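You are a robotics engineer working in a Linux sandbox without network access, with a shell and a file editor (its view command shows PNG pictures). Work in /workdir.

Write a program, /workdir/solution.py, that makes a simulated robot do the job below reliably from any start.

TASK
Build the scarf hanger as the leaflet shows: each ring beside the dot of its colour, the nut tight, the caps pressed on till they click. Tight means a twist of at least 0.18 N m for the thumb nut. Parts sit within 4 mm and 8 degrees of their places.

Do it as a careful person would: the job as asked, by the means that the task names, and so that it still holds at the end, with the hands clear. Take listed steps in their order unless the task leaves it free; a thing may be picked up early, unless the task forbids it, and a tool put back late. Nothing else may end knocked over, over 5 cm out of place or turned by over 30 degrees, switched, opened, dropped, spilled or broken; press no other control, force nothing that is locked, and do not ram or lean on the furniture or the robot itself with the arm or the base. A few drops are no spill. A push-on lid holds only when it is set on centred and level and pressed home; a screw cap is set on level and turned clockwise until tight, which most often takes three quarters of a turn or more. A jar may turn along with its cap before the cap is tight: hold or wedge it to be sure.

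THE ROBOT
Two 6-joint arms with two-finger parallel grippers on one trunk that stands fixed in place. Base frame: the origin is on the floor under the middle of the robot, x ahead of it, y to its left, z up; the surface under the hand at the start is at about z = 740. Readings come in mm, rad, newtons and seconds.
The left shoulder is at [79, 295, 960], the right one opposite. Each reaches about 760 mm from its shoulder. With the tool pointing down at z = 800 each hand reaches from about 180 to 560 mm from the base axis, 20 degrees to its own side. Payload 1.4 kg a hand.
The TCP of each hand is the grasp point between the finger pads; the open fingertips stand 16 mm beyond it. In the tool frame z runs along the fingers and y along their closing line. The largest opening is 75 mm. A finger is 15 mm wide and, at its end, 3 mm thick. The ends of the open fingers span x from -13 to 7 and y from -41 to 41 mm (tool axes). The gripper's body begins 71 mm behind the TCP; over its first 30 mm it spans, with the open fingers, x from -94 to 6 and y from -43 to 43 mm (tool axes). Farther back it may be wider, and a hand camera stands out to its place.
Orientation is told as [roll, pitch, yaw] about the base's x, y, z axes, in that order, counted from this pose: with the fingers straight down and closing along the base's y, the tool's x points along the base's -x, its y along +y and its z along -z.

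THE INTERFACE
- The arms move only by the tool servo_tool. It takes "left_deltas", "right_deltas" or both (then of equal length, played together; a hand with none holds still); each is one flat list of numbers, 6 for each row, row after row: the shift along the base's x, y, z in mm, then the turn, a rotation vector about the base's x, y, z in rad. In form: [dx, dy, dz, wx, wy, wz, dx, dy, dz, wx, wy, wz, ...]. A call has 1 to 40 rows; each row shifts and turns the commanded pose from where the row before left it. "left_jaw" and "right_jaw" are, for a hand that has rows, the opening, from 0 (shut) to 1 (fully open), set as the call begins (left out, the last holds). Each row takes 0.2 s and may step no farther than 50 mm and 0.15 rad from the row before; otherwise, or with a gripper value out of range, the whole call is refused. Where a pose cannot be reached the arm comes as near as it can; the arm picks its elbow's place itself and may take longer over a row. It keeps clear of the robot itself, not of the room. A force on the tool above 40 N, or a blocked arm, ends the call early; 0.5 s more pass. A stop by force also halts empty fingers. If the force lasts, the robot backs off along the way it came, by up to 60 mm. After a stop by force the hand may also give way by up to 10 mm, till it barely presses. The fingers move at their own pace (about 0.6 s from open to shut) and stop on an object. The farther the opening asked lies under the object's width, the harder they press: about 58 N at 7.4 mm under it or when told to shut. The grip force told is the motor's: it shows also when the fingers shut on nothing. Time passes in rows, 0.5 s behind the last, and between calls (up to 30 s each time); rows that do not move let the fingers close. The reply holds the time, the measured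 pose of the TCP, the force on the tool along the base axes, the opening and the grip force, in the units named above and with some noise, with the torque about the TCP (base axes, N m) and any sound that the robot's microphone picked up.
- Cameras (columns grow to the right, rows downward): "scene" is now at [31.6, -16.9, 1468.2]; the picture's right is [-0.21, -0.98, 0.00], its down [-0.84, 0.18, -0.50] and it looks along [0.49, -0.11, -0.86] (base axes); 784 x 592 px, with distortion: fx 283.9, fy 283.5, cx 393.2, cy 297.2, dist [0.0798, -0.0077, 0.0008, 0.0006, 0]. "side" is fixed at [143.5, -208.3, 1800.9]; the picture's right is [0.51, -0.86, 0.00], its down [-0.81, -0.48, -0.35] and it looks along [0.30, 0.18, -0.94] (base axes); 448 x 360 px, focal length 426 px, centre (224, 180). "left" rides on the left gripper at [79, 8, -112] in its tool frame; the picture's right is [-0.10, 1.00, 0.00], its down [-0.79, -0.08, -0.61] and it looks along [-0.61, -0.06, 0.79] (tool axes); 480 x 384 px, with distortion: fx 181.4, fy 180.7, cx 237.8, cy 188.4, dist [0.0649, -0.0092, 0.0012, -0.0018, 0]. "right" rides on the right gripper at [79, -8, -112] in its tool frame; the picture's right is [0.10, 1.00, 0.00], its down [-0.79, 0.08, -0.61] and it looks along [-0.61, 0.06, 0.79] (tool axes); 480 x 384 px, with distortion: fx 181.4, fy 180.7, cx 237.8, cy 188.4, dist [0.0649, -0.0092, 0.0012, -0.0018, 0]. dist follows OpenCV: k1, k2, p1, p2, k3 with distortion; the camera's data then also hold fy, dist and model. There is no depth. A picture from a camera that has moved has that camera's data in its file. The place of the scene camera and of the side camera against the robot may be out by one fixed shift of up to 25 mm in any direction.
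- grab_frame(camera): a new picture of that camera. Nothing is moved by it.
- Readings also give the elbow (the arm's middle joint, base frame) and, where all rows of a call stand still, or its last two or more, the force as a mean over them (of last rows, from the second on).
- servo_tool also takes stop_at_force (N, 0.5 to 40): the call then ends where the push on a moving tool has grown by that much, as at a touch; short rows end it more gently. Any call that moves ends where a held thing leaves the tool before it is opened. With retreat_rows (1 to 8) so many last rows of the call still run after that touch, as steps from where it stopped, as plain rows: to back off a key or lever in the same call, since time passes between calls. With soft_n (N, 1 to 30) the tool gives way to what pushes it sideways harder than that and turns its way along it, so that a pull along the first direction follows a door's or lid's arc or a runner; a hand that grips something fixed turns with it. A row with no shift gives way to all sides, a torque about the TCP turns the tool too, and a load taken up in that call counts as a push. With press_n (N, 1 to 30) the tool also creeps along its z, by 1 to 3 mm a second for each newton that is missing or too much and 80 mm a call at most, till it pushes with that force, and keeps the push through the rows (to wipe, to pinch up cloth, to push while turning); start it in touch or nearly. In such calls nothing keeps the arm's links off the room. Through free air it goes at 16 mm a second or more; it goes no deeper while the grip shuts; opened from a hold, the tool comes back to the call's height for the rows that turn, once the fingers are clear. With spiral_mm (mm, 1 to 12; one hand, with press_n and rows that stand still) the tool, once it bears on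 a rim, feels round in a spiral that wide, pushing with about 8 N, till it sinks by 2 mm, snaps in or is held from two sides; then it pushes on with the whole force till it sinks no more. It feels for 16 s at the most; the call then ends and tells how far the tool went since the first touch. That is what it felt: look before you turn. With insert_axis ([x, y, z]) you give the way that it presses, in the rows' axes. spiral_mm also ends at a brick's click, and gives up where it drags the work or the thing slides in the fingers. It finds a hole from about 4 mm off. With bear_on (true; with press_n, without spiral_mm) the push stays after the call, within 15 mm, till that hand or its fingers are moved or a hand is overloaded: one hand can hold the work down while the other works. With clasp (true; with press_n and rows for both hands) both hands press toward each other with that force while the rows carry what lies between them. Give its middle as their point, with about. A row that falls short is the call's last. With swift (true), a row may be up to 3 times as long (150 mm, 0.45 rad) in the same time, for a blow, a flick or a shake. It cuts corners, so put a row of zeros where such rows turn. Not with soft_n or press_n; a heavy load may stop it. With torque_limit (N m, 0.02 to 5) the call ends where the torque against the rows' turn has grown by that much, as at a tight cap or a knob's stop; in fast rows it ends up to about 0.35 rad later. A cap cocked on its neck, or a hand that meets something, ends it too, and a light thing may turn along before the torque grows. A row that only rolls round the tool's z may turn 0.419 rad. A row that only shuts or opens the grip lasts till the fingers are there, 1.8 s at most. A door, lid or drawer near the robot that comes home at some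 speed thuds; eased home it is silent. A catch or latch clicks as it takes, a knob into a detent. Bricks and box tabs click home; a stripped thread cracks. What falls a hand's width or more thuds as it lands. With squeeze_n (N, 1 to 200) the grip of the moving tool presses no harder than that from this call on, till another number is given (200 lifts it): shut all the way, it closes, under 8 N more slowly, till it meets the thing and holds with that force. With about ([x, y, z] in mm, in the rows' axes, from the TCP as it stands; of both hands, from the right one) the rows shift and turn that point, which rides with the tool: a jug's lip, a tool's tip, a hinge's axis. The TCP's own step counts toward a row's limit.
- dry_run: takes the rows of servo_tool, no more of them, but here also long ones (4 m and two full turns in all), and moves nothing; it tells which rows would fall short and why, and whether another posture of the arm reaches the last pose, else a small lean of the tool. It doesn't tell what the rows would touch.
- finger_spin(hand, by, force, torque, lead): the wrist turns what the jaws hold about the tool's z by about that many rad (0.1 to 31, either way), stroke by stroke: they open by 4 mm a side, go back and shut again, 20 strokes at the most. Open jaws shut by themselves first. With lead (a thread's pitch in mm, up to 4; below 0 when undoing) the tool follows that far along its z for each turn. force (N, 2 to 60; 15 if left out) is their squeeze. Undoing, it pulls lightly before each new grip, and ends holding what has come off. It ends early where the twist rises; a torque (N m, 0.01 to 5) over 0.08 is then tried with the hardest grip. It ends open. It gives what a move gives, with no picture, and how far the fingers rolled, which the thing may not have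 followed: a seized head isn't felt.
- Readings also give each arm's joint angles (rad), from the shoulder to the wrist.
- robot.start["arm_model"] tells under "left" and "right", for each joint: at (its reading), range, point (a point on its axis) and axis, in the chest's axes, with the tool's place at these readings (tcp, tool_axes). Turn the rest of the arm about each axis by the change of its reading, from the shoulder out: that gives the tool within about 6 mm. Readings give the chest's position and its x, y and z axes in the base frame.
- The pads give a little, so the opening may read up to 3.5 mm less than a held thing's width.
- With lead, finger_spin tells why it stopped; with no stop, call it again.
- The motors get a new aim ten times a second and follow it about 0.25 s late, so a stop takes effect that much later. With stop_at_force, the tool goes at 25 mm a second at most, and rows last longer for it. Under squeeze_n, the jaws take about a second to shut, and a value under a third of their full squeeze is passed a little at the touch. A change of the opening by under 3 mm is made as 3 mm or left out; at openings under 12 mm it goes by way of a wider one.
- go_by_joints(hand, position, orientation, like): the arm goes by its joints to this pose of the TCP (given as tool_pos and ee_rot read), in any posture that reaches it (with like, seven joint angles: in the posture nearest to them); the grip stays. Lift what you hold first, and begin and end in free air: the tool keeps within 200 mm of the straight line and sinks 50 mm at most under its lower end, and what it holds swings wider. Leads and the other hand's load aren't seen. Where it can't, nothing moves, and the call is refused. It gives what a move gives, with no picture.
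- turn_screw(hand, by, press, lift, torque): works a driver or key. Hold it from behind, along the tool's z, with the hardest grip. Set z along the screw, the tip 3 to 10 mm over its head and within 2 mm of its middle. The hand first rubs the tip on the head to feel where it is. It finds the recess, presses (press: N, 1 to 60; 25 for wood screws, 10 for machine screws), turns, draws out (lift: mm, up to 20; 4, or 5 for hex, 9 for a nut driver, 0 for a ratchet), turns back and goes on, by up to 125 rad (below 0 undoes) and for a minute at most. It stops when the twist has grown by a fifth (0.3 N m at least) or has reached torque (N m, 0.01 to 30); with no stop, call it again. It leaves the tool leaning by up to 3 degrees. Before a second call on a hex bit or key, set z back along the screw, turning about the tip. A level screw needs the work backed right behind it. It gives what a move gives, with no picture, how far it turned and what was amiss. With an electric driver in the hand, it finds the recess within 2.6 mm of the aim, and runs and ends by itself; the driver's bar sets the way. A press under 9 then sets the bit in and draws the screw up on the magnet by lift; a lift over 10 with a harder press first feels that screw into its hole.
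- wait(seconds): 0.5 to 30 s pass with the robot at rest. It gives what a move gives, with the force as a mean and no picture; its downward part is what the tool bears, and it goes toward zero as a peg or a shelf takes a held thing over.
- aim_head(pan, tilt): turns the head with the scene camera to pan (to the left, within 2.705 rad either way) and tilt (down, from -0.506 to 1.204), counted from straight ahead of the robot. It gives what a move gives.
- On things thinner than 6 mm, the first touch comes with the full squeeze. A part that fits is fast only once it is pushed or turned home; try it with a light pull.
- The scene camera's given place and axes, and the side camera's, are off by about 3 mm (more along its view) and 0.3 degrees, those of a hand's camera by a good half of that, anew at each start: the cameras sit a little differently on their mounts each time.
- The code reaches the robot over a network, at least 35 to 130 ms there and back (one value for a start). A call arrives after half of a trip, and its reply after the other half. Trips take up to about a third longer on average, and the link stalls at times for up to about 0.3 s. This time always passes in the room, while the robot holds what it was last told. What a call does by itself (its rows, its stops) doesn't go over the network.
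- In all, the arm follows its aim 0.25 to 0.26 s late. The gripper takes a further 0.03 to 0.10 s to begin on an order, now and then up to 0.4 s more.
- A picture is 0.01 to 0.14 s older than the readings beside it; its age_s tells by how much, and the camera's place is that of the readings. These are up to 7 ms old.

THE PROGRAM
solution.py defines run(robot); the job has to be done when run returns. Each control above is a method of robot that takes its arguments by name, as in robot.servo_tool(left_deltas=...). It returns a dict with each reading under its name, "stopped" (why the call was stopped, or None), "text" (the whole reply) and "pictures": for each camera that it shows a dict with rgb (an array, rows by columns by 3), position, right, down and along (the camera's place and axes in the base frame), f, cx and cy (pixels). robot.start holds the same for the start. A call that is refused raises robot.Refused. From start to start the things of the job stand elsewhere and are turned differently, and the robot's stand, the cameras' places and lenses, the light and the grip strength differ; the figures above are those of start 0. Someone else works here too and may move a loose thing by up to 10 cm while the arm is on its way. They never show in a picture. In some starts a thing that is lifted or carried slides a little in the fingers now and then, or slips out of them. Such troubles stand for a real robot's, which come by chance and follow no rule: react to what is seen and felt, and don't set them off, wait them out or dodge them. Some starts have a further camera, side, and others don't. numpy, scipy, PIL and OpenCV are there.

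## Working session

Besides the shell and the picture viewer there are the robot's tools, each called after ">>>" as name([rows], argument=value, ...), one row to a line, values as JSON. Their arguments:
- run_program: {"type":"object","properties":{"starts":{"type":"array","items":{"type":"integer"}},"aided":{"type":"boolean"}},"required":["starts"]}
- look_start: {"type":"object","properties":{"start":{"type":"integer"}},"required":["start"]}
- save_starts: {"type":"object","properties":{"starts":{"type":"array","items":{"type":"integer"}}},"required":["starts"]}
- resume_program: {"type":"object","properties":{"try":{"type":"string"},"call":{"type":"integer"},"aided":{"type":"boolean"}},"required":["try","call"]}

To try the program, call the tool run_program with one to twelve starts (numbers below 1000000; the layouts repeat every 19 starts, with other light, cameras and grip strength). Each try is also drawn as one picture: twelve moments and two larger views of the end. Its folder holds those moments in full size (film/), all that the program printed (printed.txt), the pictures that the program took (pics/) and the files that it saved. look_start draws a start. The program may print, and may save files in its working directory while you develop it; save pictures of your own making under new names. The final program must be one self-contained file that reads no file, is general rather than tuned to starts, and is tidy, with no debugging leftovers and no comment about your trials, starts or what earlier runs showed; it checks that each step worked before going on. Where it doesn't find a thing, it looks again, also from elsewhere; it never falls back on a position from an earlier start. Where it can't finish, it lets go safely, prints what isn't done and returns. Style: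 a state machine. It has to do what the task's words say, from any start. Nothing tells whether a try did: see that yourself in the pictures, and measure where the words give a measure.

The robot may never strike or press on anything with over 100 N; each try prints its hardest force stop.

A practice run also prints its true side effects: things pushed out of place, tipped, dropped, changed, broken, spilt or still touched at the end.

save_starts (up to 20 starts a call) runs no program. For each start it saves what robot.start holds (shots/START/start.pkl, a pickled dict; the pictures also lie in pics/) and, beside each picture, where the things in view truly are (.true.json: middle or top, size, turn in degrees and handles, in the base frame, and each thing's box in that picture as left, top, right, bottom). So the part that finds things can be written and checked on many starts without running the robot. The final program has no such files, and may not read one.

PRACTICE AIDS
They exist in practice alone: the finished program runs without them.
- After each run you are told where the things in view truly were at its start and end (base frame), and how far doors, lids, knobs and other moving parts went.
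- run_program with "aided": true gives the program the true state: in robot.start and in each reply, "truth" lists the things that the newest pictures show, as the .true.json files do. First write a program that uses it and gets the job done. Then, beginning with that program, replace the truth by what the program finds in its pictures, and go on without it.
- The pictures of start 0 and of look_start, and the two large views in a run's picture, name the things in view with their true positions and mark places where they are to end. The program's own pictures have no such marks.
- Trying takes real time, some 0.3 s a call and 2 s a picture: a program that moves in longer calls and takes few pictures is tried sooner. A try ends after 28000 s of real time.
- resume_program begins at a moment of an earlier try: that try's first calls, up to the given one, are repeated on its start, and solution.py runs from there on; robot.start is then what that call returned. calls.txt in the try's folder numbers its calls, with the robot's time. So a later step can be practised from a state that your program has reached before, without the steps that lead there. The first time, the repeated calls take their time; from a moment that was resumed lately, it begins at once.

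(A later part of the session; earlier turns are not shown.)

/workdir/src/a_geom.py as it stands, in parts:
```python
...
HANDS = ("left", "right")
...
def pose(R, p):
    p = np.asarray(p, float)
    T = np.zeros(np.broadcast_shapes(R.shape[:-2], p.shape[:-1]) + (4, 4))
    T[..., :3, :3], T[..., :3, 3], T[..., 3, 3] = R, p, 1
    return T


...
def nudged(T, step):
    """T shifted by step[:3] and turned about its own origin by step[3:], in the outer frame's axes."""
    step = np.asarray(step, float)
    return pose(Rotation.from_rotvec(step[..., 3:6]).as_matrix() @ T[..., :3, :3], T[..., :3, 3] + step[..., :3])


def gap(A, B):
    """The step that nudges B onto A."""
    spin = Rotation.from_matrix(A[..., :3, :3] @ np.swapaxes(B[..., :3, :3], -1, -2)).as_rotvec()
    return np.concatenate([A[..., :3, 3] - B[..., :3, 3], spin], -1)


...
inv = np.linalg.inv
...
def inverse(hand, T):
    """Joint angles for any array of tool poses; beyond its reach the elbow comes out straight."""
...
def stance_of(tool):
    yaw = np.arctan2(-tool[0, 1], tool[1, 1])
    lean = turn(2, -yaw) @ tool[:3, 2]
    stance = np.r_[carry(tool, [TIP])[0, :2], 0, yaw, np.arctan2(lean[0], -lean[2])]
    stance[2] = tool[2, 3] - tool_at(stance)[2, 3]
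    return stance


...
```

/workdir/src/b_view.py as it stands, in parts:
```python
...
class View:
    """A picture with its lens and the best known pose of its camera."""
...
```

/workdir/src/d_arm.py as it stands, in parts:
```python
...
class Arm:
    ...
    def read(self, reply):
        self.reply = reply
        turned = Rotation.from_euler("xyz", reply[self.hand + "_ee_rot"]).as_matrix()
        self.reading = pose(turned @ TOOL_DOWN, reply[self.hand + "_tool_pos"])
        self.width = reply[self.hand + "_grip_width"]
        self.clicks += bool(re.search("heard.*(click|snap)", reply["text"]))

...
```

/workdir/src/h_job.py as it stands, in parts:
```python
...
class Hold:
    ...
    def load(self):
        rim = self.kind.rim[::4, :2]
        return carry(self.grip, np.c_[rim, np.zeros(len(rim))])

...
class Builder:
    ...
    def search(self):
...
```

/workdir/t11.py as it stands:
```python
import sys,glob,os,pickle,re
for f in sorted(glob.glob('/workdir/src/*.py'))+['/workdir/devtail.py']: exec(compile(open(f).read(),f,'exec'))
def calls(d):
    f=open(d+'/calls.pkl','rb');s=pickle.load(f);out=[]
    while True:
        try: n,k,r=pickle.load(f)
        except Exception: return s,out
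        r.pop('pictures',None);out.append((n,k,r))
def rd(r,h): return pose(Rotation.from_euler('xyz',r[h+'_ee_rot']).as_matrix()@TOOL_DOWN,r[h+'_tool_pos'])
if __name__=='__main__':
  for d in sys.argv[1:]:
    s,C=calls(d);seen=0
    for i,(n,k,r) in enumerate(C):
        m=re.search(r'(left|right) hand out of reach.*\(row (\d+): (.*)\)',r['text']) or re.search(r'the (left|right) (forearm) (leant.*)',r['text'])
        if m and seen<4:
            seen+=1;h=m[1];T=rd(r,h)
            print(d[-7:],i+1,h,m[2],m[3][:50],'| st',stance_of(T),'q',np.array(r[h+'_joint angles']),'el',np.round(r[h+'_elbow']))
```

```bash
cd /workdir; cat t_fric.py | head -40; cat > t16.py <<'E'
from t11 import *
def track(d):
    s,C=calls(d);cmd={h:rd(s,h) for h in HANDS};last={h:rd(s,h) for h in HANDS};out={h:[] for h in HANDS}
    for i,(n,k,r) in enumerate(C):
        if 'left_ee_rot' not in r: continue
        for h in HANDS:
            T=rd(r,h);c0=cmd[h]
            dl=np.reshape(k.get(h+'_deltas',np.zeros(0)),(-1,6));way=[c0]
            for x in dl: cmd[h]=nudged(cmd[h],x);way.append(cmd[h])
            bad=bool(r['stopped']) or 'out of reach' in r['text']
            if bad: cmd[h]=T
            if len(dl): out[h].append(dict(i=i+1,bad=bad,c=inverse(h,np.array(way)),q0=inverse(h,last[h]),q=inverse(h,T),T=T,F=np.array(r.get(h+'_mean force',r[h+'_ft_force'])),w=r[h+'_grip_width'],qr=np.array(r[h+'_joint angles'])))
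            last[h]=T
    return out
if __name__=='__main__':
    o=track(sys.argv[1])[sys.argv[2]]
    f=lambda a:' '.join('%4d'%x for x in np.round(1000*a))
    for c in o:
        if int(sys.argv[3])<=c['i']<=int(sys.argv[4]): print('%4d'%c['i'],'dc',f(c['c'][-1]-c['c'][0]),'| dq',f(c['q']-c['q0']),'| e',f(c['c'][-1]-c['q']),'z%.1f'%stance_of(c['T'])[2])
E
python3 t16.py runs/026_start31 left 72 200
```

```text
import glob,sys
for f in sorted(glob.glob('/workdir/src/*.py')): exec(open(f).read())
exec(open('/workdir/devtail.py').read())
def rd(r,h): return pose(Rotation.from_euler('xyz',r[h+'_ee_rot']).as_matrix()@TOOL_DOWN,r[h+'_tool_pos'])
def own(r,h):
    q=r[h+'_joint angles'];s=1 if h=='right' else -1
    return np.array([s*q[0],q[1],q[3]-np.pi/2,q[4]-np.pi/2,-s*(q[5]-np.pi/2),-s*q[6]])
def load(d,h):
    f=open(d+'/calls.pkl','rb');st=pickle.load(f);c=rd(st,h);out=[]
    while True:
        try:n,k,r=pickle.load(f)
        except EOFError:return out
        if n=='servo_tool' and h+'_deltas' in k:
            C=[]
            for row in np.reshape(k[h+'_deltas'],(-1,6)): c=nudged(c,row);C.append(inverse(h,c))
            if r['stopped']: c=rd(r,h);continue
            out.append((np.array(C),inverse(h,rd(r,h)),own(r,h)))
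if __name__=='__main__':
  for d,h in (('runs/014_start4','left'),('runs/014_start14','left')):
    D=load(d,h);print(d,len(D))
    for j in range(6):
        best=None
        for b in np.radians(np.arange(0,.6,.02)):
            q=D[0][0][0,j];P=[]
            for C,m,o in D:
                for c in C[:,j]: q=np.clip(q,c-b,c+b)
                P.append(q)
            M=np.array([m for _,m,_ in D]);res=M[:,j]-P;X=np.c_[np.ones(len(M)),np.sin(M[:,1]),np.cos(M[:,1]+M[:,2])]
            w=np.linalg.lstsq(X,res,rcond=None)[0];e=res-X@w;s=np.degrees(1.48*np.median(np.abs(e)))
            if b==0: s0=np.degrees(e.std())
            if best is None or e.std()<best[0]: best=(e.std(),s,b,w)
        print(' j%d band %.2f rms %.3f (none %.3f) mad %.3f'%(j+1,np.degrees(best[2]),np.degrees(best[0]),s0,best[1]),np.degrees(best[3]))
  72 dc    0  -44  -35   80    0    0 | dq   -2  -39  -27   74    1    2 | e   -2   -5  -13    9    4    4 z28.5
  73 dc -850  -83  143  -67   -1 1545 | dq -852  -87  119  -46    6 1546 | e    0   -1   10  -12   -3    4 z43.1
  75 dc  -19   38  -67   32   42 -107 | dq  -18   34  -59   24   47 -100 | e   -1    3    2   -4   -7   -4 z39.3
  77 dc   -1    6   10  -16    0    1 | dq   -2    4    8  -12    0   -1 | e    1    5    4   -8   -7   -2 z35.6
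  79 dc    0    3    4   -7    0    0 | dq    0    5    4   -5    0    1 | e    1    3    5  -10   -7   -3 z32.0
  81 dc    1    4   -7    3    0   -1 | dq    1    3   -3    1    0   -1 | e    1    4    1   -8   -7   -3 z31.5
  83 dc    1    2   -5    2    0   -1 | dq    0    1    1   -5    0    0 | e    2    5   -5   -1   -7   -4 z30.5
  85 dc    0   12   10  -21    0    0 | dq    2    1    3   -9    0   -3 | e    0   15    2  -13   -7   -1 z29.2
  88 dc    0  -14  -11   26    0    0 | dq    0    0   -2    9    0    0 | e    0    1   -7    3   -7   -1 z29.8
  89 dc    0   -4   -5    9    0    0 | dq    0    0  -12   15    0   -2 | e    0   -3    0   -3   -7    1 z32.8
  92 dc    0   16   14  -29    0    0 | dq   -1    3   10  -27    0    1 | e    1   10    4   -5   -7    0 z29.2
  95 dc    0  -11   -9   20    0    0 | dq    1   -2   -2   11    0   -1 | e    0    1   -4    4   -7    1 z30.7
  96 dc    0   -3   -4    7    0    0 | dq    0    2   -4    9    0    0 | e    0   -4   -3    2   -7    1 z30.7
  97 dc    0   -3   -4    7    0    0 | dq   -2   -1   -5    8    0    0 | e    1   -6   -2    1   -7    2 z32.3
  98 dc    0   -2   -2    4    0    0 | dq    0   -1   -1    1    0    0 | e    1   -7   -3    3   -7    2 z32.8
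 101 dc    1    6  -10    4    0   -1 | dq    1    4  -27   16    0   -1 | e    1   -5   14   -9   -7    2 z37.7
 103 dc    0   -3   25  -21    0    0 | dq   -1   -3   30  -26    0    1 | e    2   -6    9   -4   -7    1 z31.6
 105 dc    0   11   10  -21    0    0 | dq    1    3    5   -8    0   -1 | e    1    2   14  -16   -7    2 z29.2
 108 dc    0   -9   -9   18    0    0 | dq    1   -1    1    0    0   -1 | e    1   -6    4    1   -7    2 z29.5
 109 dc    0   -5   -6   11    0    0 | dq    0    0   -3    9   -1    0 | e    1  -10    1    4   -6    2 z30.5
 110 dc    0   -4   -5    8    0    0 | dq    0   -3   -8   14    1    0 | e    1  -11    5   -2   -7    2 z34.0
 113 dc    1    5   -6    1    0   -1 | dq    1    0    0    0    0   -1 | e    1   -6   -1   -1   -7    2 z34.0
 115 dc    1    5   -7    2    0   -1 | dq    0    1   -1    0    0    0 | e    2   -3   -7    1   -7    0 z33.7
 117 dc    1    5   -7    2    0   -1 | dq    1   -2   -1   -3    0   -1 | e    2    5  -12    6   -7    1 z35.2
 119 dc    1   -1   11  -10    0   -1 | dq    2    4   -5   -4   -1   -4 | e    1    0    3    0   -6    3 z34.7
 121 dc    1   -5   19  -14    0   -1 | dq   -1   -1   19  -12    1    3 | e    3   -5    3   -1   -7    0 z30.1
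 123 dc    0    9    9  -18    0    0 | dq    1    2    8  -15    0   -3 | e    2    3    3   -4   -7    3 z27.2
 126 dc    0  -10  -10   19    0    0 | dq    0   -2   -3   10    0    0 | e    2   -5   -3    5   -7    3 z29.0
 127 dc    0   -7   -8   15    0    0 | dq    1    1  -14   19    0    1 | e    2  -12    3    0   -7    1 z32.0
 128 dc    0   -3   -3    6    0    0 | dq    0   -3    0    4    0    0 | e    2  -12   -1    3   -7    1 z33.3
 129 dc    0   -2   -2    4    0    0 | dq    0    0   -9    9    0    0 | e    2  -14    6   -2   -7    1 z35.5
 132 dc   -2    5   -4   -2    0    2 | dq    0   -1   -1   -1    0   -2 | e    0   -8    4   -3   -7    5 z36.3
 134 dc   -2    2    6   -8    0    2 | dq   -3   -1    6   -9    0    3 | e    1   -5    4   -2   -7    4 z35.3
 136 dc   -2    0    7   -7    0    2 | dq    0    2    8   -9    0    0 | e    0   -7    3   -1   -7    5 z32.2
 138 dc   -2    1   -1    1    0    2 | dq   -1    1   -2    1    0    0 | e   -1   -7    3   -1   -7    7 z32.2
 140 dc   -2    1   -3    1    0    2 | dq   -1   -1    2   -1    0    1 | e   -2   -5   -2    1   -7    8 z32.1
 142 dc   -2    1   -1    1    0    2 | dq   -2   -1    0    1    0    2 | e   -1   -3   -3    1   -7    7 z32.5
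 144 dc    0   12   11  -23    0    0 | dq    0    8   -5  -13    0    1 | e   -1    1   13   -9   -7    6 z30.1
 147 dc    0   -7   -7   15    0    0 | dq    1   -2   -3   10    0   -1 | e   -2   -5    8   -4   -7    7 z31.6
 148 dc    0   -3   -4    7    0    0 | dq    0   -1    1    2    0    0 | e   -2   -7    3    1   -7    7 z31.8
 149 dc    0   -3   -3    6    0    0 | dq    0    2   -5    6    0    1 | e   -2  -12    5    2   -7    6 z31.9
 150 dc    0   -3   -3    6    0    0 | dq    0   -4    1    3    0    0 | e   -3  -10    0    5   -7    7 z33.6
 153 dc    1    2   -4    1    0   -1 | dq    0    0    0    0    0    0 | e   -2   -8   -4    7   -7    6 z33.6
 155 dc    1    3   -4    1    0   -1 | dq    0   -1   -3    6    0    0 | e   -1   -4   -5    2   -7    5 z34.7
 157 dc    1    5   -5    0    0   -1 | dq    0   -2    2   -3    0    0 | e    0    3  -12    4   -7    4 z35.0
 159 dc    1    3   -1   -2    0   -1 | dq    0    1    0    0    0    0 | e    1    5  -13    3   -7    3 z34.8
 161 dc    1    3   -1   -2    0   -1 | dq    2    1  -10    1    0   -1 | e    1    8   -5    0   -7    2 z37.1
 163 dc    1   -6   24  -19    0   -1 | dq    1    4   11  -11    0   -1 | e    1   -2    9   -8   -7    2 z32.6
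 165 dc    0   13   10  -23    0    0 | dq    0    0   12  -11    0    0 | e    0   11    8  -20   -7    3 z29.8
 168 dc    0  -14  -11   25    0    0 | dq    0    1  -10   12    0    0 | e    0   -3    7   -7   -7    3 z32.0
 169 dc    0   -3   -3    5    0    0 | dq    0   -2   10   -6    0    0 | e    1   -3   -5    4   -7    2 z30.6
 170 dc    0   -4   -5    9    0    0 | dq    0   -2    2    4    0    0 | e    0   -5  -12   10   -7    2 z31.3
 171 dc    0   -3   -4    7    0    0 | dq   -1    1  -18   17    0   -1 | e    1   -9    2    0   -7    4 z35.2
 174 dc    0   -4   11   -8    0    0 | dq    1   -3   13   -9   -1    1 | e    0  -10    0    2   -6    3 z33.4
 176 dc    0   12   12  -24    0    0 | dq    0    2    8  -18   -1   -2 | e    0    0    4   -4   -5    5 z30.6
 179 dc    0   -5   -6   11    0    0 | dq    1   -1    0    3    0    1 | e    0   -4   -2    4   -5    3 z31.1
 180 dc    0   -5   -5   10    0    0 | dq   -1    0   -3    7    2   -1 | e    1   -9   -5    7   -7    4 z31.5
 181 dc    0   -4   -5    9    0    0 | dq    1   -3   -4   10    0    0 | e    0  -10   -6    6   -7    4 z33.8
 182 dc    0   -2   -3    4    0    0 | dq   -1   -1   -8    8    0    1 | e    1  -10    0    3   -7    3 z36.5
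 185 dc   -2    5   -3   -2    0    2 | dq    0    1   -1    0   -2   -2 | e   -1   -6   -3    0   -5    7 z36.5
 187 dc   -2    6   -4   -2    0    2 | dq   -1    1   -4   -1    0    0 | e   -2   -2   -2   -1   -5    9 z37.1
 189 dc   -2   -1   10  -10    0    2 | dq   -1    2    3   -8    0    1 | e   -3   -5    5   -3   -5   10 z35.1
 191 dc   -2   -2    9   -7    0    2 | dq   -2   -1    5   -5    0    3 | e   -3   -5    8   -4   -5    9 z34.6
 193 dc   -1   -3   10   -7    0    1 | dq   -1    1   10   -6    0    1 | e   -3   -8    8   -5   -5    9 z31.7
 195 dc    0    9    9  -18    0    0 | dq    0    0    4  -11    0    1 | e   -3    0   13  -12   -5    7 z30.7
 198 dc    0   -7   -7   14    0    0 | dq    0    1   -3    4    0    0 | e   -2   -8    9   -2   -5    7 z31.0
 199 dc    0   -5   -6   11    0    0 | dq    1   -2    1    6    0   -1 | e   -3  -11    3    3   -5    8 z31.6
 200 dc    0   -4   -5    9    0    0 | dq    0   -4   -3   12    0    0 | e   -2  -11    1   -1   -5    7 z34.4
```

```bash
cd /workdir; cat > t17.py <<'E'
from t11 import *
d,h=sys.argv[1],sys.argv[2]
f=open(d+'/calls.pkl','rb');s=pickle.load(f);mount=inv(rd(s,h))@View(s['pictures'][h]).pose;i=0;last=None
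while i<int(sys.argv[4]):
    n,k,r=pickle.load(f);i+=1
    if h+'_ee_rot' in r: last=rd(r,h);t=r['time'];lk=k
    if i>=int(sys.argv[3]) and n=='grab_frame' and h in r['pictures']:
        T=View(r['pictures'][h]).pose@inv(mount);g=gap(T,last)
        print(i,g[:3],np.round(1000*(inverse(h,T)-inverse(h,last))).astype(int),r.get('time'),t,r['pictures'][h].get('age_s'))
print(r.keys(),r['text'][:600])
E
python3 t17.py runs/026_start31 left 72 200
```

```text
74 [ 1.78  0.68 -0.09] [  4   5 -10   7   0  -2] None 172.9 0.121
76 [0.84 0.36 0.09] [  2   5 -10   8   0  -2] None 175.1 0.117
78 [ 1.02  0.21 -0.  ] [ 2  4 -9  6  0 -1] None 176.6 0.095
80 [ 1.09  0.4  -0.02] [ 2  3 -6  4  0 -2] None 178.0 0.096
82 [ 0.86  0.32 -0.23] [ 2  3 -5  3  0 -1] None 179.4 0.093
84 [0.96 0.08 0.25] [  2   6 -12   9   0  -1] None 180.8 0.104
86 [ 0.48 -0.09 -0.32] [ 1  4 -6  4 -1  0] None 183.0 0.09
87 [ 0.48 -0.09 -0.32] [ 1  4 -6  4 -1  0] None 183.0 0.103
90 [ 1.02 -0.14  0.6 ] [ 1  3 -9  6  0  0] None 185.7 0.113
91 [ 1.08 -0.21  0.91] [ 1  2 -8  5  0  0] None 185.7 0.119
93 [ 0.88  0.29 -0.05] [  2   5 -10   7   0  -2] None 188.4 0.115
94 [ 0.88  0.28 -0.05] [  2   5 -10   7   0  -2] None 188.4 0.091
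99 [0.94 0.24 0.17] [ 2  5 -9  7  0 -1] None 193.1 0.11
100 [1.06 0.21 0.17] [  2   5 -10   7   0  -1] None 193.1 0.096
102 [1.06 0.23 0.25] [ 2  3 -7  4  0 -1] None 194.7 0.104
104 [ 1.5   0.5  -0.09] [  3   7 -13   9  -1  -2] None 196.3 0.098
106 [ 0.56  0.5  -0.14] [ 2  3 -4  4  0  0] None 198.5 0.118
107 [ 0.56  0.5  -0.14] [ 2  3 -4  4  0  0] None 198.5 0.097
111 [ 0.74  0.08 -0.18] [ 1  5 -9  6  1  0] None 202.1 0.102
112 [ 0.74  0.07 -0.18] [ 1  5 -9  6  1  0] None 202.1 0.121
114 [ 0.7   0.03 -0.18] [  1   5 -10   7   1   1] None 203.7 0.119
116 [0.88 0.4  0.39] [ 2  3 -8  7  0  0] None 205.1 0.097
118 [ 1.27  0.13 -0.14] [  2   8 -15  10   0  -1] None 206.5 0.094
120 [0.62 0.45 0.04] [ 1  4 -8  7  1  1] None 207.8 0.102
122 [ 0.99  0.39 -0.15] [ 2  4 -7  5  0 -2] None 209.1 0.12
124 [ 0.74 -0.11 -0.09] [ 1  5 -9  6  0  1] None 211.0 0.093
125 [ 0.84 -0.11 -0.09] [  1   5 -10   6   0   1] None 211.0 0.096
130 [1.07 0.28 0.18] [ 2  4 -9  6  0 -2] None 215.6 0.109
131 [1.08 0.27 0.18] [ 2  4 -9  6  0 -2] None 215.6 0.115
133 [0.85 0.03 0.09] [ 1  5 -9  6  0  1] None 217.2 0.096
135 [1.   0.4  0.01] [  2   6 -11   9   0  -2] None 218.6 0.097
137 [1.16 0.48 0.02] [ 2  5 -9  7  0 -2] None 220.0 0.108
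139 [1.11 0.51 0.02] [ 2  4 -8  5  0 -2] None 221.3 0.113
141 [ 0.91  0.31 -0.08] [ 2  4 -8  6  0 -1] None 222.7 0.09
143 [ 1.01  0.44 -0.23] [ 2  5 -8  6 -1 -1] None 224.1 0.091
145 [1.14 0.35 0.22] [ 2  4 -8  6  0 -2] None 226.5 0.097
146 [1.14 0.35 0.22] [ 2  4 -8  6  0 -2] None 226.5 0.11
151 [0.82 0.18 0.19] [ 2  4 -9  7  0 -2] None 231.1 0.113
152 [0.82 0.18 0.19] [ 2  4 -9  7  0 -2] None 231.1 0.119
154 [0.71 0.17 0.28] [ 1  4 -9  7  0 -2] None 232.7 0.107
156 [ 0.95  0.29 -0.27] [ 2  4 -7  4 -1 -2] None 234.1 0.094
158 [ 1.03  0.24 -0.04] [  2   5 -10   7  -1  -1] None 235.5 0.112
160 [0.94 0.23 0.06] [  2   5 -10   7  -1  -1] None 236.8 0.116
162 [0.91 0.31 0.25] [  2   6 -12   9  -1  -2] None 238.2 0.121
164 [1.12 0.11 0.03] [  2   5 -10   6  -1  -1] None 239.6 0.102
166 [1.31 0.09 0.05] [  2   5 -11   7   0  -1] None 241.8 0.091
167 [ 1.31  0.09 -0.05] [  2   6 -11   6   0  -1] None 241.8 0.121
172 [0.94 0.09 0.07] [  2   5 -10   7   0   0] None 246.5 0.1
173 [0.94 0.09 0.07] [  2   5 -10   7   0   0] None 246.5 0.12
175 [ 1.07 -0.07  0.02] [  1   7 -14   9   0  -1] None 248.2 0.104
177 [ 1.01  0.21 -0.08] [ 1  5 -9  6  1  0] None 250.3 0.097
178 [ 1.01  0.21 -0.08] [ 1  5 -9  6  1  0] None 250.3 0.12
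183 [1.07 0.2  0.01] [  2   7 -13   9  -1  -2] None 254.9 0.112
184 [1.07 0.2  0.01] [  2   7 -13   9  -1  -2] None 254.9 0.099
186 [1.02 0.22 0.01] [  1   6 -12   9   1   0] None 256.4 0.093
188 [0.67 0.1  0.15] [ 1  4 -9  7  1  1] None 257.7 0.114
190 [ 1.    0.44 -0.01] [ 2  3 -5  4  1  0] None 259.1 0.105
192 [1.02 0.21 0.  ] [ 1  4 -9  6  1 -1] None 260.4 0.1
194 [ 0.69  0.34 -0.08] [ 1  3 -6  4  1  0] None 261.8 0.094
196 [0.84 0.34 0.03] [ 1  4 -7  6  1  0] None 263.7 0.108
197 [0.83 0.35 0.03] [ 1  4 -7  6  1  1] None 263.7 0.097
dict_keys(['stopped', 'text', 'time', 'left_tool_pos', 'left_ee_rot', 'left_ft_force', 'left_torque', 'left_grip_width', 'left_grip_force', 'left_joint angles', 'left_elbow', 'right_tool_pos', 'right_ee_rot', 'right_ft_force', 'right_torque', 'right_grip_width', 'right_grip_force', 'right_joint angles', 'right_elbow', "left joints allow a turn about the tool's z of", 'chest position', 'chest axes', 'head pan, tilt', 'pictures']) time: 267.4
left_tool_pos: [351.4, -106.9, 790.4]
left_ee_rot: [-0.016, 0.007, 0.731]
left_ft_force: [0.2, 0.0, -1.0]
left_torque: [0.0, -0.03, -0.03]
left_grip_width: 8.9
left_grip_force: 50.0
left_joint angles: [0.859, 1.052, 0.0, 1.002, 1.073, 1.566, 1.592]
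left_elbow: [223.0, 111.0, 1090.9]
right_tool_pos: [227.9, -527.1, 974.8]
right_ee_rot: [0.026, 0.026, -0.656]
right_ft_force: [-0.7, -0.6, -0.1]
right_torque: [0.04, 0.04, -0.02]
right_grip_width: 67.3
right_grip_force: 0.0
right_joint angles: [-0.908, 0.23, 0.0, 1.593, 1.349, 1.552, -0.251]
right_elbow: [109.0, -363.0, 1217.0]
left joi
```

```bash
cd /workdir; cat > t18.py <<'E'
from t16 import *
def own(q,h):
    s=1 if h=='right' else -1
    return np.array([s*q[0],q[1],q[3]-np.pi/2,q[4]-np.pi/2,-s*(q[5]-np.pi/2),-s*q[6]])
if __name__=='__main__':
    h=sys.argv[2];o=track(sys.argv[1])[h];f=lambda a:' '.join('%4d'%x for x in np.round(1000*a));p=None
    off=np.median([own(c['qr'],h)-c['q'] for c in o],0);print(off, np.std([own(c['qr'],h)-c['q'] for c in o],0)*1000)
    for c in o:
        q=own(c['qr'],h)-off
        if int(sys.argv[3])<=c['i']<=int(sys.argv[4]): print('%4d %2d'%(c['i'],len(c['c'])-1),'dc',f((c['c'][-1]-c['c'][0])[:5]),'| dq',f((q-p)[:5]),'| e',f((c['c'][-1]-q)[:5]),'z%.1f'%stance_of(c['T'])[2],c['F'])
        p=q
E
python3 t18.py runs/026_start31 left 72 135;python3 t18.py runs/026_start31 right 730 860 | head -70
```

```text
[ 0.  0. -0.  0. -0. -0.] [0.67 0.98 1.77 1.53 0.9  0.88]
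  72  5 dc    0  -44  -35   80    0 | dq   -2  -38  -26   75    0 | e   -2   -6  -12    7    3 z28.5 [-0.2 -0.3 -1.1]
  73 27 dc -850  -83  143  -67   -1 | dq -852  -89  120  -49    3 | e    1   -1   12  -10   -1 z43.1 [-0.66  0.85 -0.1 ]
  75  5 dc  -19   38  -67   32   42 | dq  -17   35  -59   27   48 | e   -1    3    3   -5   -7 z39.3 [ 0.2  0.  -0.4]
  77  3 dc   -1    6   10  -16    0 | dq   -4    3    9  -13    0 | e    1    6    5   -8   -7 z35.6 [ 0.2 -0.1  1. ]
  79  2 dc    0    3    4   -7    0 | dq    0    4    9   -8    0 | e    2    5    0   -8   -7 z32.0 [-1.5  1.1  0.8]
  81  2 dc    1    4   -7    3    0 | dq    2    3   -4    0    0 | e    0    5   -2   -5   -7 z31.5 [-1.6  1.7 -0.1]
  83  2 dc    1    2   -5    2    0 | dq    0    4   -3    0    0 | e    1    4   -4   -2   -7 z30.5 [-1.4  1.3 -0.5]
  85  6 dc    0   12   10  -21    0 | dq    0    0    3  -13    0 | e    1   16    2  -11   -7 z29.2 [ 0.6  -0.45  2.18]
  88  2 dc    0  -14  -11   26    0 | dq    2    0    0    9    0 | e   -1    1   -9    6   -7 z29.8 [-0.9  0.  -0.2]
  89  2 dc    0   -4   -5    9    0 | dq    0    0  -12   16    0 | e   -1   -3   -2   -1   -7 z32.8 [-3.7  4.8  1. ]
  92  7 dc    0   16   14  -29    0 | dq   -2    3    7  -23    0 | e    1   10    5   -7   -7 z29.2 [-1.77  1.84  1.14]
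  95  2 dc    0  -11   -9   20    0 | dq    2   -1   -4   11    0 | e   -1    0   -1    2   -7 z30.7 [ 0.1 -0.4 -0.9]
  96  2 dc    0   -3   -4    7    0 | dq    0    0    0    7    0 | e   -1   -3   -4    2   -7 z30.7 [-0.3  0.1 -1.2]
  97  2 dc    0   -3   -4    7    0 | dq   -2    0   -5    7    0 | e    1   -7   -3    2   -7 z32.3 [-0.6  0.5 -0.3]
  98  2 dc    0   -2   -2    4    0 | dq    0    0   -2    3    0 | e    1   -9   -3    3   -7 z32.8 [-1.2  1.4 -0.2]
 101  2 dc    1    6  -10    4    0 | dq    2    0  -22   12    0 | e    0   -3    9   -5   -7 z37.7 [-2.2  2.5 -0.6]
 103  3 dc    0   -3   25  -21    0 | dq   -2    1   22  -21    0 | e    2   -7   12   -5   -7 z31.6 [ 3.3 -3.6 -0.7]
 105  6 dc    0   11   10  -21    0 | dq    0    0    9  -10    0 | e    2    4   13  -16   -7 z29.2 [-0.15  0.96  1.92]
 108  2 dc    0   -9   -9   18    0 | dq    2    0    0    0    0 | e    0   -5    4    2   -7 z29.5 [ 0.8 -0.7 -0.6]
 109  2 dc    0   -5   -6   11    0 | dq   -2   -1   -3    9    0 | e    2  -10    1    4   -7 z30.5 [ 0.8 -0.2 -0.9]
 110  2 dc    0   -4   -5    8    0 | dq    0   -2   -9   15    0 | e    2  -11    5   -3   -7 z34.0 [ 0.7 -0.7 -0.2]
 113  2 dc    1    5   -6    1    0 | dq    2    0    0    0    0 | e    1   -6   -1   -1   -7 z34.0 [0.  0.  0.2]
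 115  2 dc    1    5   -7    2    0 | dq    0    0    0    0    0 | e    2   -2   -8    1   -7 z33.7 [-0.8  0.5 -0.7]
 117  2 dc    1    5   -7    2    0 | dq    2    0   -7   -1    0 | e    2    3   -7    3   -7 z35.2 [-1.7  0.9 -0.7]
 119  2 dc    1   -1   11  -10    0 | dq    1    2    2   -7    0 | e    2    0    2    0   -7 z34.7 [-0.4 -0.8 -0.1]
 121  2 dc    1   -5   19  -14    0 | dq    0    0   17  -13    0 | e    3   -5    4    0   -7 z30.1 [-0.6 -0.3  0.8]
 123  5 dc    0    9    9  -18    0 | dq    0    1   11  -15    0 | e    3    3    2   -3   -7 z27.2 [-1.43  1.28  0.11]
 126  2 dc    0  -10  -10   19    0 | dq    0   -1   -7   14    0 | e    3   -6   -1    2   -7 z29.0 [-1.2 -0.2 -0.2]
 127  2 dc    0   -7   -8   15    0 | dq    2    0  -13   15    0 | e    1  -12    4    1   -7 z32.0 [-0.3  0.9 -0.2]
 128  2 dc    0   -3   -3    6    0 | dq    0   -2    0    6    0 | e    1  -13    1    2   -7 z33.3 [ 0.4  0.3 -0.6]
 129  2 dc    0   -2   -2    4    0 | dq    0   -2   -7    7    0 | e    1  -13    5   -1   -7 z35.5 [ 0.3 -0.5 -0.5]
 132  2 dc   -2    5   -4   -2    0 | dq   -2    2   -3    1    0 | e    1  -10    5   -4   -7 z36.3 [-1.   1.1  0.2]
 134  2 dc   -2    2    6   -8    0 | dq   -1   -2    3   -7    0 | e    1   -5    7   -5   -7 z35.3 [ 1.7 -1.3 -0.6]
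[ 0. -0. -0.  0. -0. -0.] [0.67 1.11 1.81 1.51 0.83 0.9 ]
 737 36 dc -1242 -493   63  434    0 | dq -1243 -499   71  424   -5 | e    0   11  -14    9   -3 z218.4 [-0.49  1.18 -0.37]
 739 34 dc 1050  548 -161 -391    0 | dq 1052  557 -183 -370    2 | e   -2    1    9  -12   -5 z53.8 [-1.36 -0.26  0.55]
 755  5 dc  -27  101 -118   16    0 | dq  -28   98 -108    3    2 | e   -1    5   -2    2   -7 z37.8 [ 0.4 -0.2  0.8]
 756  5 dc    0   28   18  -46    0 | dq    0   29   10  -38    0 | e   -1    4    7   -7   -7 z22.2 [-2.01 -0.14  0.6 ]
 757  6 dc    0    0    0    0    0 | dq    0    9   -1    0   -2 | e   -1   -5    8   -7   -5 z18.9 [-0.45  0.22 -0.11]
 758 34 dc -183   20  -39   18    0 | dq -183   19  -37   26  -19 | e   -1   -4    6  -15   14 z20.0 [ 1.06 -0.19 -0.15]
 759  3 dc    0    0    0    0    0 | dq    0   -3   11  -16    0 | e   -1   -1   -5    1   14 z18.8 [ 1.92 -0.21 -0.27]
 760 34 dc  183  -20   38  -17    0 | dq  183  -12   29  -10   15 | e   -1   -9    4   -6   -1 z16.9 [ 2.07  0.56 -0.72]
 761  6 dc    0    0    0    0    0 | dq   -1   -6    0    3    2 | e    0   -3    4   -9   -3 z19.1 [ 0.47  0.14 -0.01]
 762 34 dc -183   20  -39   18    0 | dq -178   19  -36   18  -10 | e   -5   -2    2   -9    7 z20.4 [ 2.28 -0.44 -0.15]
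 763  3 dc    0    0    0    0    0 | dq   -2    0    0    0   -2 | e   -3   -2    2   -9    9 z20.2 [ 1.32 -0.09 -0.03]
 764 34 dc  183  -21   40  -19    0 | dq  181  -12   31  -21   12 | e   -1  -11   11   -8   -3 z17.1 [ 3.36  0.35 -0.78]
 765  6 dc    0    0    0    0    0 | dq    0   -1    0    7   -2 | e   -1  -10   11  -15   -1 z18.0 [0.67 0.03 0.02]
 766 34 dc -183   21  -40   19    0 | dq -183   15  -31   10   -5 | e   -1   -4    2   -5    4 z19.7 [ 4.04  0.28 -0.17]
 767  3 dc    0    0    0    0    0 | dq    0    0    0    0    0 | e   -1   -4    2   -5    4 z19.7 [ 0.8  -0.16 -0.17]
 768 34 dc  183  -21   40  -20    0 | dq  183  -15   34  -21    5 | e   -1  -10    8   -4   -1 z17.0 [ 3.26  0.33 -0.68]
 769  6 dc    0    0    0    0    0 | dq    0   -4    6    0   -1 | e   -1   -6    2   -4    0 z17.8 [1.51 0.26 0.11]
 770 34 dc -183   21  -40   19    0 | dq -181   19  -39   18   -2 | e   -3   -4    1   -3    2 z19.4 [1.5  0.   0.08]
 771  3 dc    0    0    0    0    0 | dq    0    0    0   -4    0 | e   -3   -4    1    1    2 z19.2 [ 1.26 -0.1  -0.38]
 772 34 dc  183  -20   39  -18    0 | dq  178   -8   18    2    3 | e    2  -16   21  -18   -1 z17.6 [ 3.05  0.8  -0.78]
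 773  6 dc    0    0    0    0    0 | dq    0   -9   12   -9   -1 | e    2   -7    9   -9    0 z18.7 [ 1.86  0.37 -0.29]
 774 34 dc -183   20  -38   17    0 | dq -176   14  -23    5   -2 | e   -5   -1   -6    3    2 z19.6 [ 3.61 -0.16 -1.06]
 775  3 dc    0    0    0    0    0 | dq   -2    0    0   -3    0 | e   -3   -1   -6    6    2 z19.7 [ 1.1  -0.04 -0.33]
 776 34 dc  183  -21   40  -19    0 | dq  180  -14   25   -5    5 | e    0   -8    9   -8   -3 z17.9 [ 0.7   0.04 -0.4 ]
 777  6 dc    0    0    0    0    0 | dq   -2   -4    0    3    0 | e    2   -4    9  -11   -3 z19.3 [0.99 0.05 0.  ]
 778 34 dc -183   21  -40   19    0 | dq -176   19  -33   11   -5 | e   -5   -2    2   -3    2 z20.8 [ 2.2   0.22 -0.04]
 779  3 dc    0    0    0    0    0 | dq   -2   -1    8   -9   -2 | e   -3   -1   -6    6    4 z18.9 [ 0.52  0.12 -0.43]
 780 34 dc  183  -20   39  -18    0 | dq  180  -14   25    0    9 | e    0   -7    8  -12   -5 z18.4 [ 0.32 -0.03 -0.67]
 781  6 dc    0    0    0    0    0 | dq   -2   -4    5   -7    0 | e    2   -3    3   -5   -5 z18.1 [0.99 0.05 0.01]
 782 34 dc -183   20  -39   18    0 | dq -178   21  -38   16   -7 | e   -3   -4    2   -3    2 z20.0 [ 0.49 -0.2   0.05]
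 783  3 dc    0    0    0    0    0 | dq    0    0    3   -6    0 | e   -3   -4   -1    3    2 z19.4 [ 1.96  0.29 -0.23]
 784 34 dc  183  -21   40  -20    0 | dq  180  -14   28   -8    5 | e    0  -11   11   -8   -3 z16.8 [ 2.46  0.58 -0.87]
 785  6 dc    0    0    0    0    0 | dq   -2   -3    2    1   -2 | e    2   -8    9   -9   -1 z18.6 [-0.32 -0.08 -0.16]
 786 34 dc -183   21  -40   19    0 | dq    3   35  -70   42    6 | e -184  -22   39  -32   -7 z18.8 [0.5 0.7 0.6]
 787  3 dc    0    0    0    0    0 | dq    0    0    0    0    0 | e    1    0    0    1    0 z18.7 [0.46 0.1  0.23]
 788  4 dc   -2  -43   79  -52   -6 | dq   -1  -35   75  -49   -4 | e    0   -8    4   -2   -3 z16.7 [ 2.36  0.48 -0.97]
 789  6 dc    0    0    0    0    0 | dq    1   -7    7   -3   -3 | e   -1   -1   -3    1    0 z18.7 [ 0.77 -0.34 -1.08]
 790  4 dc    2   12  -22   11   -1 | dq   -1   10  -19   14    1 | e    2    1   -6   -2   -1 z18.2 [-0.91 -0.18 -0.54]
 791  4 dc    1   12  -23   11    0 | dq    1   12  -23   19   -1 | e    2    1   -7  -10    0 z18.8 [-1.87 -0.53 -0.04]
 792  4 dc    1   12  -24   12    0 | dq    0    7  -16    7    0 | e    3    6  -15   -5    0 z18.9 [-2.96 -1.16 -1.1 ]
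 793  4 dc    0   13  -25   12    0 | dq    0   11  -21    9    0 | e    3    8  -19   -2    0 z19.0 [-3.53 -1.23 -1.21]
 794  4 dc    0   13  -25   12   -1 | dq    0   12  -21   10    0 | e    3    9  -23    0    0 z19.0 [-4.03 -0.78 -0.42]
 795  4 dc   -1   13  -26   13    0 | dq    2   19  -34   23   -2 | e    0    3  -15  -11    2 z19.2 [-1.92 -0.74 -0.17]
 796  4 dc   -1   13  -26   13    0 | dq   -2   14  -28   14    2 | e    1    3  -13  -12    0 z19.3 [-4.2 -1.3 -0.9]
 797  4 dc   -2   14  -26   13    0 | dq    0   14  -28   16   -4 | e    0    2  -11  -15    4 z19.5 [-1.5  -0.85 -0.04]
 798  3 dc    0    0    0    0    0 | dq    2    0    0  -14    0 | e   -2    2  -11   -1    4 z19.0 [ 1.05 -0.18 -0.15]
 799  5 dc    0  -45  -46   91    0 | dq   -2  -38  -42   77    0 | e    0   -5  -15   13    4 z47.8 [ 0.   0.3 -1. ]
 805 32 dc -1024 -734  504  234    0 | dq -1021 -733  485  247    9 | e   -3   -6    4    0   -5 z218.6 [ 0.27  0.33 -0.26]
 807 27 dc  616  926 -804 -179  129 | dq  618  904 -777 -186  126 | e   -6   16  -23    7   -2 z32.6 [-1.81  0.57 -0.25]
 809  5 dc   -8   34  -11   -9    5 | dq  -10   33   -1  -21    3 | e   -4   17  -33   19    0 z16.4 [ 8.  -2.2 -0.1]
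 810  3 dc   -3   20  -13   -6    0 | dq   -4   14  -16   -2    0 | e   -3   23  -31   16    1 z13.8 [-1.   0.4  0.1]
 811  4 dc    0   15   11  -23    1 | dq   -1   16    3  -21    0 | e   -2   22  -23   14    1 z4.0 [-0.2  0.2  0.5]
 812  5 dc    0   12    9  -20    0 | dq    0    8    6   -9    0 | e   -2   26  -20    2    1 z-0.5 [-2.8   0.87  2.21]
 813  3 dc    0    3    2   -5    0 | dq    1    0    0    0    0 | e   -3   29  -18   -2    1 z-0.6 [ 0.52 -0.08  3.21]
 814  2 dc    0  -15  -10   25    0 | dq   -1   -1    0    0    0 | e   -2   15  -29   23    1 z-0.1 [ 1.  -1.6 -0.5]
 815  2 dc    0   -2   -2    4    0 | dq    0    1   -2    7    0 | e   -2   12  -29   20    1 z0.0 [-1.9 -0.6 -0.4]
 816  2 dc    0   -2   -2    4    0 | dq    0    2  -12    9    0 | e   -2    8  -18   15    1 z1.9 [-6.5  1.4  0.1]
 817  4 dc    0    0    0    0    0 | dq    0   12  -30   23   -2 | e   -2   -4   12   -8    3 z3.0 [-0.14  0.08  0.51]
 819  5 dc    0  -33  -54   87    0 | dq    0  -29  -33   73    2 | e   -2   -8   -9    6    1 z27.0 [ 2.4 -0.9 -0.8]
 820 34 dc 1000  -13   50 -139 -173 | dq 1000  -23   49 -140 -168 | e   -1    2   -8    6   -4 z26.5 [ 0.39  0.22 -0.12]
 821 10 dc    0   31   40  -71    0 | dq    1   19   49  -71    0 | e   -2   14  -17    7   -4 z5.1 [-1.05 -0.94  0.79]
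 822  3 dc    0    3    2   -5    0 | dq   -1    6   -4    2    0 | e   -1   11  -10    0   -4 z3.6 [-2.15 -1.21  1.81]
 823  3 dc    0    3    2   -5    0 | dq    0    0   -2    0    0 | e   -1   14   -6   -6   -4 z3.5 [-2.1  -1.41  2.14]
 824  2 dc    0   -7   -5   12    0 | dq    1    5  -12    5    0 | e   -2    2    0    1   -4 z3.8 [-1.2 -1.1  0.5]
 825  3 dc    0    0    0    0    0 | dq    0    8  -16    7   -3 | e   -2   -6   16   -6   -1 z3.1 [-2.37 -1.72  0.22]
 826  5 dc    0  -38  -54   91    0 | dq   -1  -20  -59   96    2 | e   -1  -24   22  -10   -3 z29.2 [-1.2 -0.2 -0.4]
 827 38 dc -1605 -937  839  239   38 | dq -1604 -962  867  227   35 | e   -2    2   -7    2    0 z217.9 [-0.05  0.28  0.12]
 829 37 dc 1284  713 -369 -347   -1 | dq 1279  708 -370 -346    3 | e    3    6   -6    1   -3 z30.8 [-0.82 -0.28  0.39]
 831  5 dc    0   23   15  -38    0 | dq    2   23   11  -37    0 | e    0    7   -3    0   -3 z17.7 [-0.8 -0.6  0.6]
```

```bash
cd /workdir; cat > t19.py <<'E'
from t11 import *
rows=[]
for d in sorted(glob.glob('runs/02[3-9]_start*')+glob.glob('runs/0[3-9]*_start*')):
    if not os.path.exists(d+'/calls.pkl') or (sys.argv[1:] and not any(a in d for a in sys.argv[1:])): continue
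    txt=open(d+'/printed.txt').read()
    if 'SUNK' not in txt: continue
    s,C=calls(d);base=int(re.search(r'^== (\d+)',txt,re.M)[1]);cur=None
    for l in txt.split('\n'):
        if l.startswith('HOP'): m=re.match(r'HOP (.*) (left|right) \[.*?\] (\S+)',l);kind,h,pitch=m[1],m[2],float(m[3])
        if re.match(r'== \d+ MOUNT',l):
            n=int(l.split()[1])-base;r=[c[2] for c in C[n+2:n+6] if h+'_ee_rot' in c[2]]
            if not r: cur=None;continue
            q=inverse(h,rd(r[0],h));cur=[q[2]+1.33,d[5:],kind[-4:],h[0],pitch,[]];rows.append(cur)
        if l.startswith('SUNK') and cur:
            v=[float(x) for x in re.findall(r'-?\d+\.?\d*',l)];cur[5].append('%.1f(%.1f)'%(v[1],np.hypot(v[2],v[3])))
for r in sorted(rows): print('%.2f'%r[0],*r[1:5],len(r[5]),' '.join(r[5][:6]))
E
python3 t19.py
```

```text
0.39 026_start31 ring r 0.0 1 5.2(1.0)
0.47 026_start31 ring r 0.0 1 5.8(1.1)
0.48 026_start25 hook r 32.0 1 5.8(1.7)
0.50 025_start20 cap l 0.0 0 
0.51 026_start31 ring r 8.0 1 4.1(1.0)
0.54 025_start20 ring r 0.0 1 7.1(1.1)
0.58 026_start31 ring r 0.0 2 2.7(0.7) 4.6(0.2)
0.59 026_start25 hook r 32.0 0 
0.62 026_start25 hook r 32.0 1 3.1(0.5)
0.65 026_start25 hook r 32.0 8 0.0(2.0) -0.8(1.0) 0.0(1.3) 2.1(0.3) -0.1(1.3) 1.0(0.7)
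0.70 026_start34  nut l 0.0 1 3.5(0.9)
0.73 026_start46  nut l 0.0 1 3.8(0.5)
0.74 026_start34 disc l 0.0 1 0.6(0.7)
0.74 026_start31 hook l 0.0 4 0.1(2.9) 0.2(1.8) 0.1(2.7) 5.0(0.9)
0.75 025_start20 cap l 0.0 0 
0.75 026_start25 hook r 32.0 10 -0.1(1.2) -1.0(0.7) 0.3(1.5) -0.5(1.2) 0.0(0.8) -0.2(0.7)
0.76 026_start31 hook l 0.0 9 -0.3(1.1) -1.5(3.1) 1.1(0.5) 2.7(0.8) 0.0(2.7) 0.6(1.2)
0.77 026_start31 hook l 0.0 10 0.6(1.2) 0.1(1.5) 0.3(0.8) 1.1(1.9) -0.2(2.8) 0.2(3.1)
0.78 025_start20 ring r 0.0 1 6.0(1.0)
0.80 026_start31 cap r 0.0 1 5.1(0.8)
0.82 026_start31 cap r 0.0 0 
0.84 024_start7 hook l 8.0 0 
0.85 024_start7 hook l 8.0 0 
0.85 024_start7 hook l 8.0 0 
0.85 024_start7 hook l 8.0 0 
0.85 024_start7 hook l 8.0 0 
0.85 026_start31 cap r 0.0 1 1.9(0.8)
0.86 026_start31 cap r 0.0 1 5.0(0.4)
0.86 024_start7 hook l 8.0 0 
0.86 026_start31 cap r 0.0 0 
0.88 026_start31 cap r 0.0 1 5.4(0.4)
0.89 026_start46 disc l 0.0 2 0.5(2.2) 3.9(1.7)
0.91 025_start27  nut l 0.0 1 -4.6(0.2)
0.94 026_start31 ring r 16.0 1 6.0(0.3)
0.99 025_start20  nut l 0.0 1 4.4(0.3)
1.03 026_start31 cap r 0.0 1 5.6(0.6)
1.04 025_start27 disc l 0.0 1 3.6(0.6)
1.07 025_start20 disc r 0.0 1 2.6(0.1)
1.10 026_start31  nut r 0.0 1 4.1(1.3)
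1.11 026_start31 cap r 0.0 1 4.1(0.4)
1.14 025_start20 hook l 24.0 1 7.4(2.7)
1.19 025_start20 cap l 0.0 0 
1.20 025_start20 cap l 0.0 0 
1.21 025_start26  nut l 0.0 1 1.6(1.3)
1.24 026_start31 disc r 0.0 1 1.5(0.8)
1.26 024_start7 hook l 16.0 0 
1.27 025_start23  nut l 0.0 1 5.5(0.8)
1.27 024_start7 hook l 16.0 0 
1.28 024_start7 hook l 16.0 1 2.3(0.9)
1.29 026_start38 disc r 0.0 1 8.4(0.4)
1.29 026_start38 disc r 0.0 1 6.6(0.6)
1.30 026_start34 hook l 0.0 6 0.6(4.0) -0.3(3.2) 0.2(4.3) -1.5(3.1) -0.1(1.4) 7.0(0.6)
1.30 025_start20 ring r 0.0 1 3.5(0.9)
1.30 025_start26 hook l 16.0 1 5.1(0.8)
1.34 026_start37 disc r 0.0 1 5.8(0.6)
1.37 026_start38 hook r 24.0 3 -0.7(0.2) -0.1(1.7) 6.7(1.4)
1.37 026_start37  nut r 0.0 1 4.3(0.5)
1.38 026_start37 disc r 0.0 0 
1.42 025_start23 hook l 16.0 1 6.1(1.5)
1.43 026_start46 hook l 0.0 1 4.9(0.6)
1.43 024_start7 hook l 8.0 0 
1.43 025_start27 hook l 0.0 1 4.1(1.3)
1.45 025_start23 disc l 8.0 1 6.7(0.8)
1.48 025_start20 cap l 0.0 0 
1.55 025_start20 cap l 0.0 0 
1.57 025_start20 cap l 0.0 0 
1.64 025_start20 ring r 0.0 1 6.2(0.7)
1.68 025_start20 cap l 0.0 0 
1.69 025_start20 cap l 0.0 0 
1.69 025_start20 cap l 0.0 0 
1.70 025_start20 cap l 0.0 0 
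1.70 025_start20 cap l 0.0 0 
1.72 025_start20 cap l 0.0 0 
1.72 025_start26 disc l 24.0 1 0.2(0.6)
1.89 025_start20 ring r 0.0 1 5.9(0.7)
1.90 026_start37 hook r 0.0 1 5.8(1.5)
```

```bash
cd /workdir; awk '/MOUNT/{c++} c==1' runs/026_start34/printed.txt | grep -vE "^grip" | head -64 | cut -c1-120; grep -m1 "HOP hook" runs/026_start34/printed.txt;  grep -m1 -n "MOUNT" runs/026_start34/printed.txt
```

```text
== 140 MOUNT 305s real 237
slid [ 0.31 -0.22  0.21] [0.13 0.51 0.2 ]
sight [-2.67  0.11 33.17] [ 0.59 -0.36 -0.39]
slid [ 0.39 -0.26  0.07] [0.25 0.41 0.35]
sight [ 0.81  2.39 30.03] [ 0.08  0.07 -0.06]
slid [ 0.37 -0.28  0.09] [0.14 0.47 0.3 ]
sight [-0.16 -0.14 28.54] [-0.01 -0.08 -0.23]
slid [ 0.41 -0.27  0.01] [0.19 0.33 0.32]
sight [ 0.01 -0.4  26.18] [-0.06  0.05 -0.3 ]
SUNK 0 0.57 [ 2.06 -3.41] 1.84
slid [ 0.37 -0.3  -0.1 ] [-0.07  0.82  0.1 ]
sight [ 1.86 -3.5  24.  ] [-0.45 -0.94 -0.11]
DEPTH -0.80 [ 1.86 -3.5 ]
lifted 0.56
slid [ 0.25 -0.36  0.17] [0.22 0.14 0.61]
sight [-0.97 -0.97 26.47] [ 0.16  0.36 -0.67]
slid [ 0.36 -0.34 -0.15] [0.02 1.06 0.01]
sight [-0.78  0.03 28.21] [ 0.52 -0.55 -0.09]
slid [ 0.4  -0.35 -0.11] [0.02 1.18 0.02]
sight [-0.61 -0.15 28.17] [ 0.6  -0.64 -0.11]
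slid [ 0.44 -0.36 -0.21] [0.05 1.03 0.08]
sight [-0.26 -0.65 27.94] [ 0.4  -0.61 -0.19]
slid [ 0.53 -0.35 -0.17] [0.17 0.94 0.18]
sight [-0.23 -0.73 27.34] [ 0.43 -0.47 -0.28]
SUNK 1 -0.28 [ 1.5  -2.88] 1.74
slid [ 0.47 -0.35 -0.2 ] [0.04 1.1  0.02]
sight [ 1.53 -2.81 24.02] [-0.19 -1.09 -0.1 ]
DEPTH -0.82 [ 1.53 -2.81]
lifted 0.49
slid [ 0.52 -0.35 -0.16] [-0.02  1.12  0.05]
sight [-0.17  0.58 26.14] [ 0.64 -0.66 -0.23]
slid [ 0.3  -0.35 -0.07] [-0.22  1.5  -0.27]
sight [-0.21  0.87 26.72] [ 0.74 -1.09  0.08]
slid [ 0.56 -0.35 -0.02] [-0.02  0.94  0.13]
sight [ 0.47 -0.28 26.28] [ 0.42 -0.48 -0.24]
SUNK 2 0.22 [ 2.42 -3.6 ] 0.88
slid [ 0.46 -0.29 -0.19] [ 0.11  1.2  -0.07]
sight [ 2.35 -2.88 23.91] [ 0.26 -0.98 -0.05]
DEPTH -0.71 [ 2.35 -2.88]
lifted 0.55
slid [ 0.65 -0.31 -0.16] [0.2  0.92 0.17]
sight [ 0.2   0.28 25.62] [ 0.94 -0.15 -0.35]
SUNK 3 -1.51 [ 1.82 -2.46] 0.78
slid [ 0.47 -0.31 -0.18] [ 0.13  1.43 -0.16]
sight [ 1.87 -1.98 25.5 ] [ 0.55 -1.02 -0.  ]
DEPTH -2.30 [ 1.87 -1.98]
lifted 0.92
slid [ 0.46 -0.27 -0.15] [ 0.27  1.43 -0.15]
sight [ 0.22  0.25 27.82] [ 1.24 -0.56 -0.01]
slid [ 0.42 -0.31 -0.11] [ 0.09  1.55 -0.24]
sight [ 0.25  0.46 28.52] [ 1.17 -0.78  0.12]
slid [ 0.47 -0.3  -0.11] [ 0.13  1.47 -0.17]
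sight [ 1.01 -0.7  28.17] [ 0.78 -0.86  0.06]
slid [ 0.47 -0.28  0.02] [-0.    1.43 -0.17]
sight [ 0.06 -0.68 26.72] [ 0.65 -0.92  0.09]
slid [ 0.37 -0.32  0.03] [-0.19  1.78 -0.4 ]
sight [-0.65  0.45 25.66] [ 0.81 -1.24  0.31]
SUNK 4 -0.05 [-0.13 -1.4 ] 1.83
slid [ 0.43 -0.32 -0.09] [-0.29  1.9  -0.48]
sight [-0.02 -0.98 24.05] [ 0.27 -1.72  0.48]
DEPTH -0.85 [-0.02 -0.98]
lifted 0.21
slid [ 0.54 -0.26  0.01] [-0.34  1.63 -0.31]
sight [-1.41  0.74 26.89] [ 0.85 -1.07  0.26]
HOP hook left [-22.9   77.25   1.19   7.8 ] 0.00 [588.45 317.94] [382.18 181.56] False 2.06
66:== 140 MOUNT 305s real 237
```

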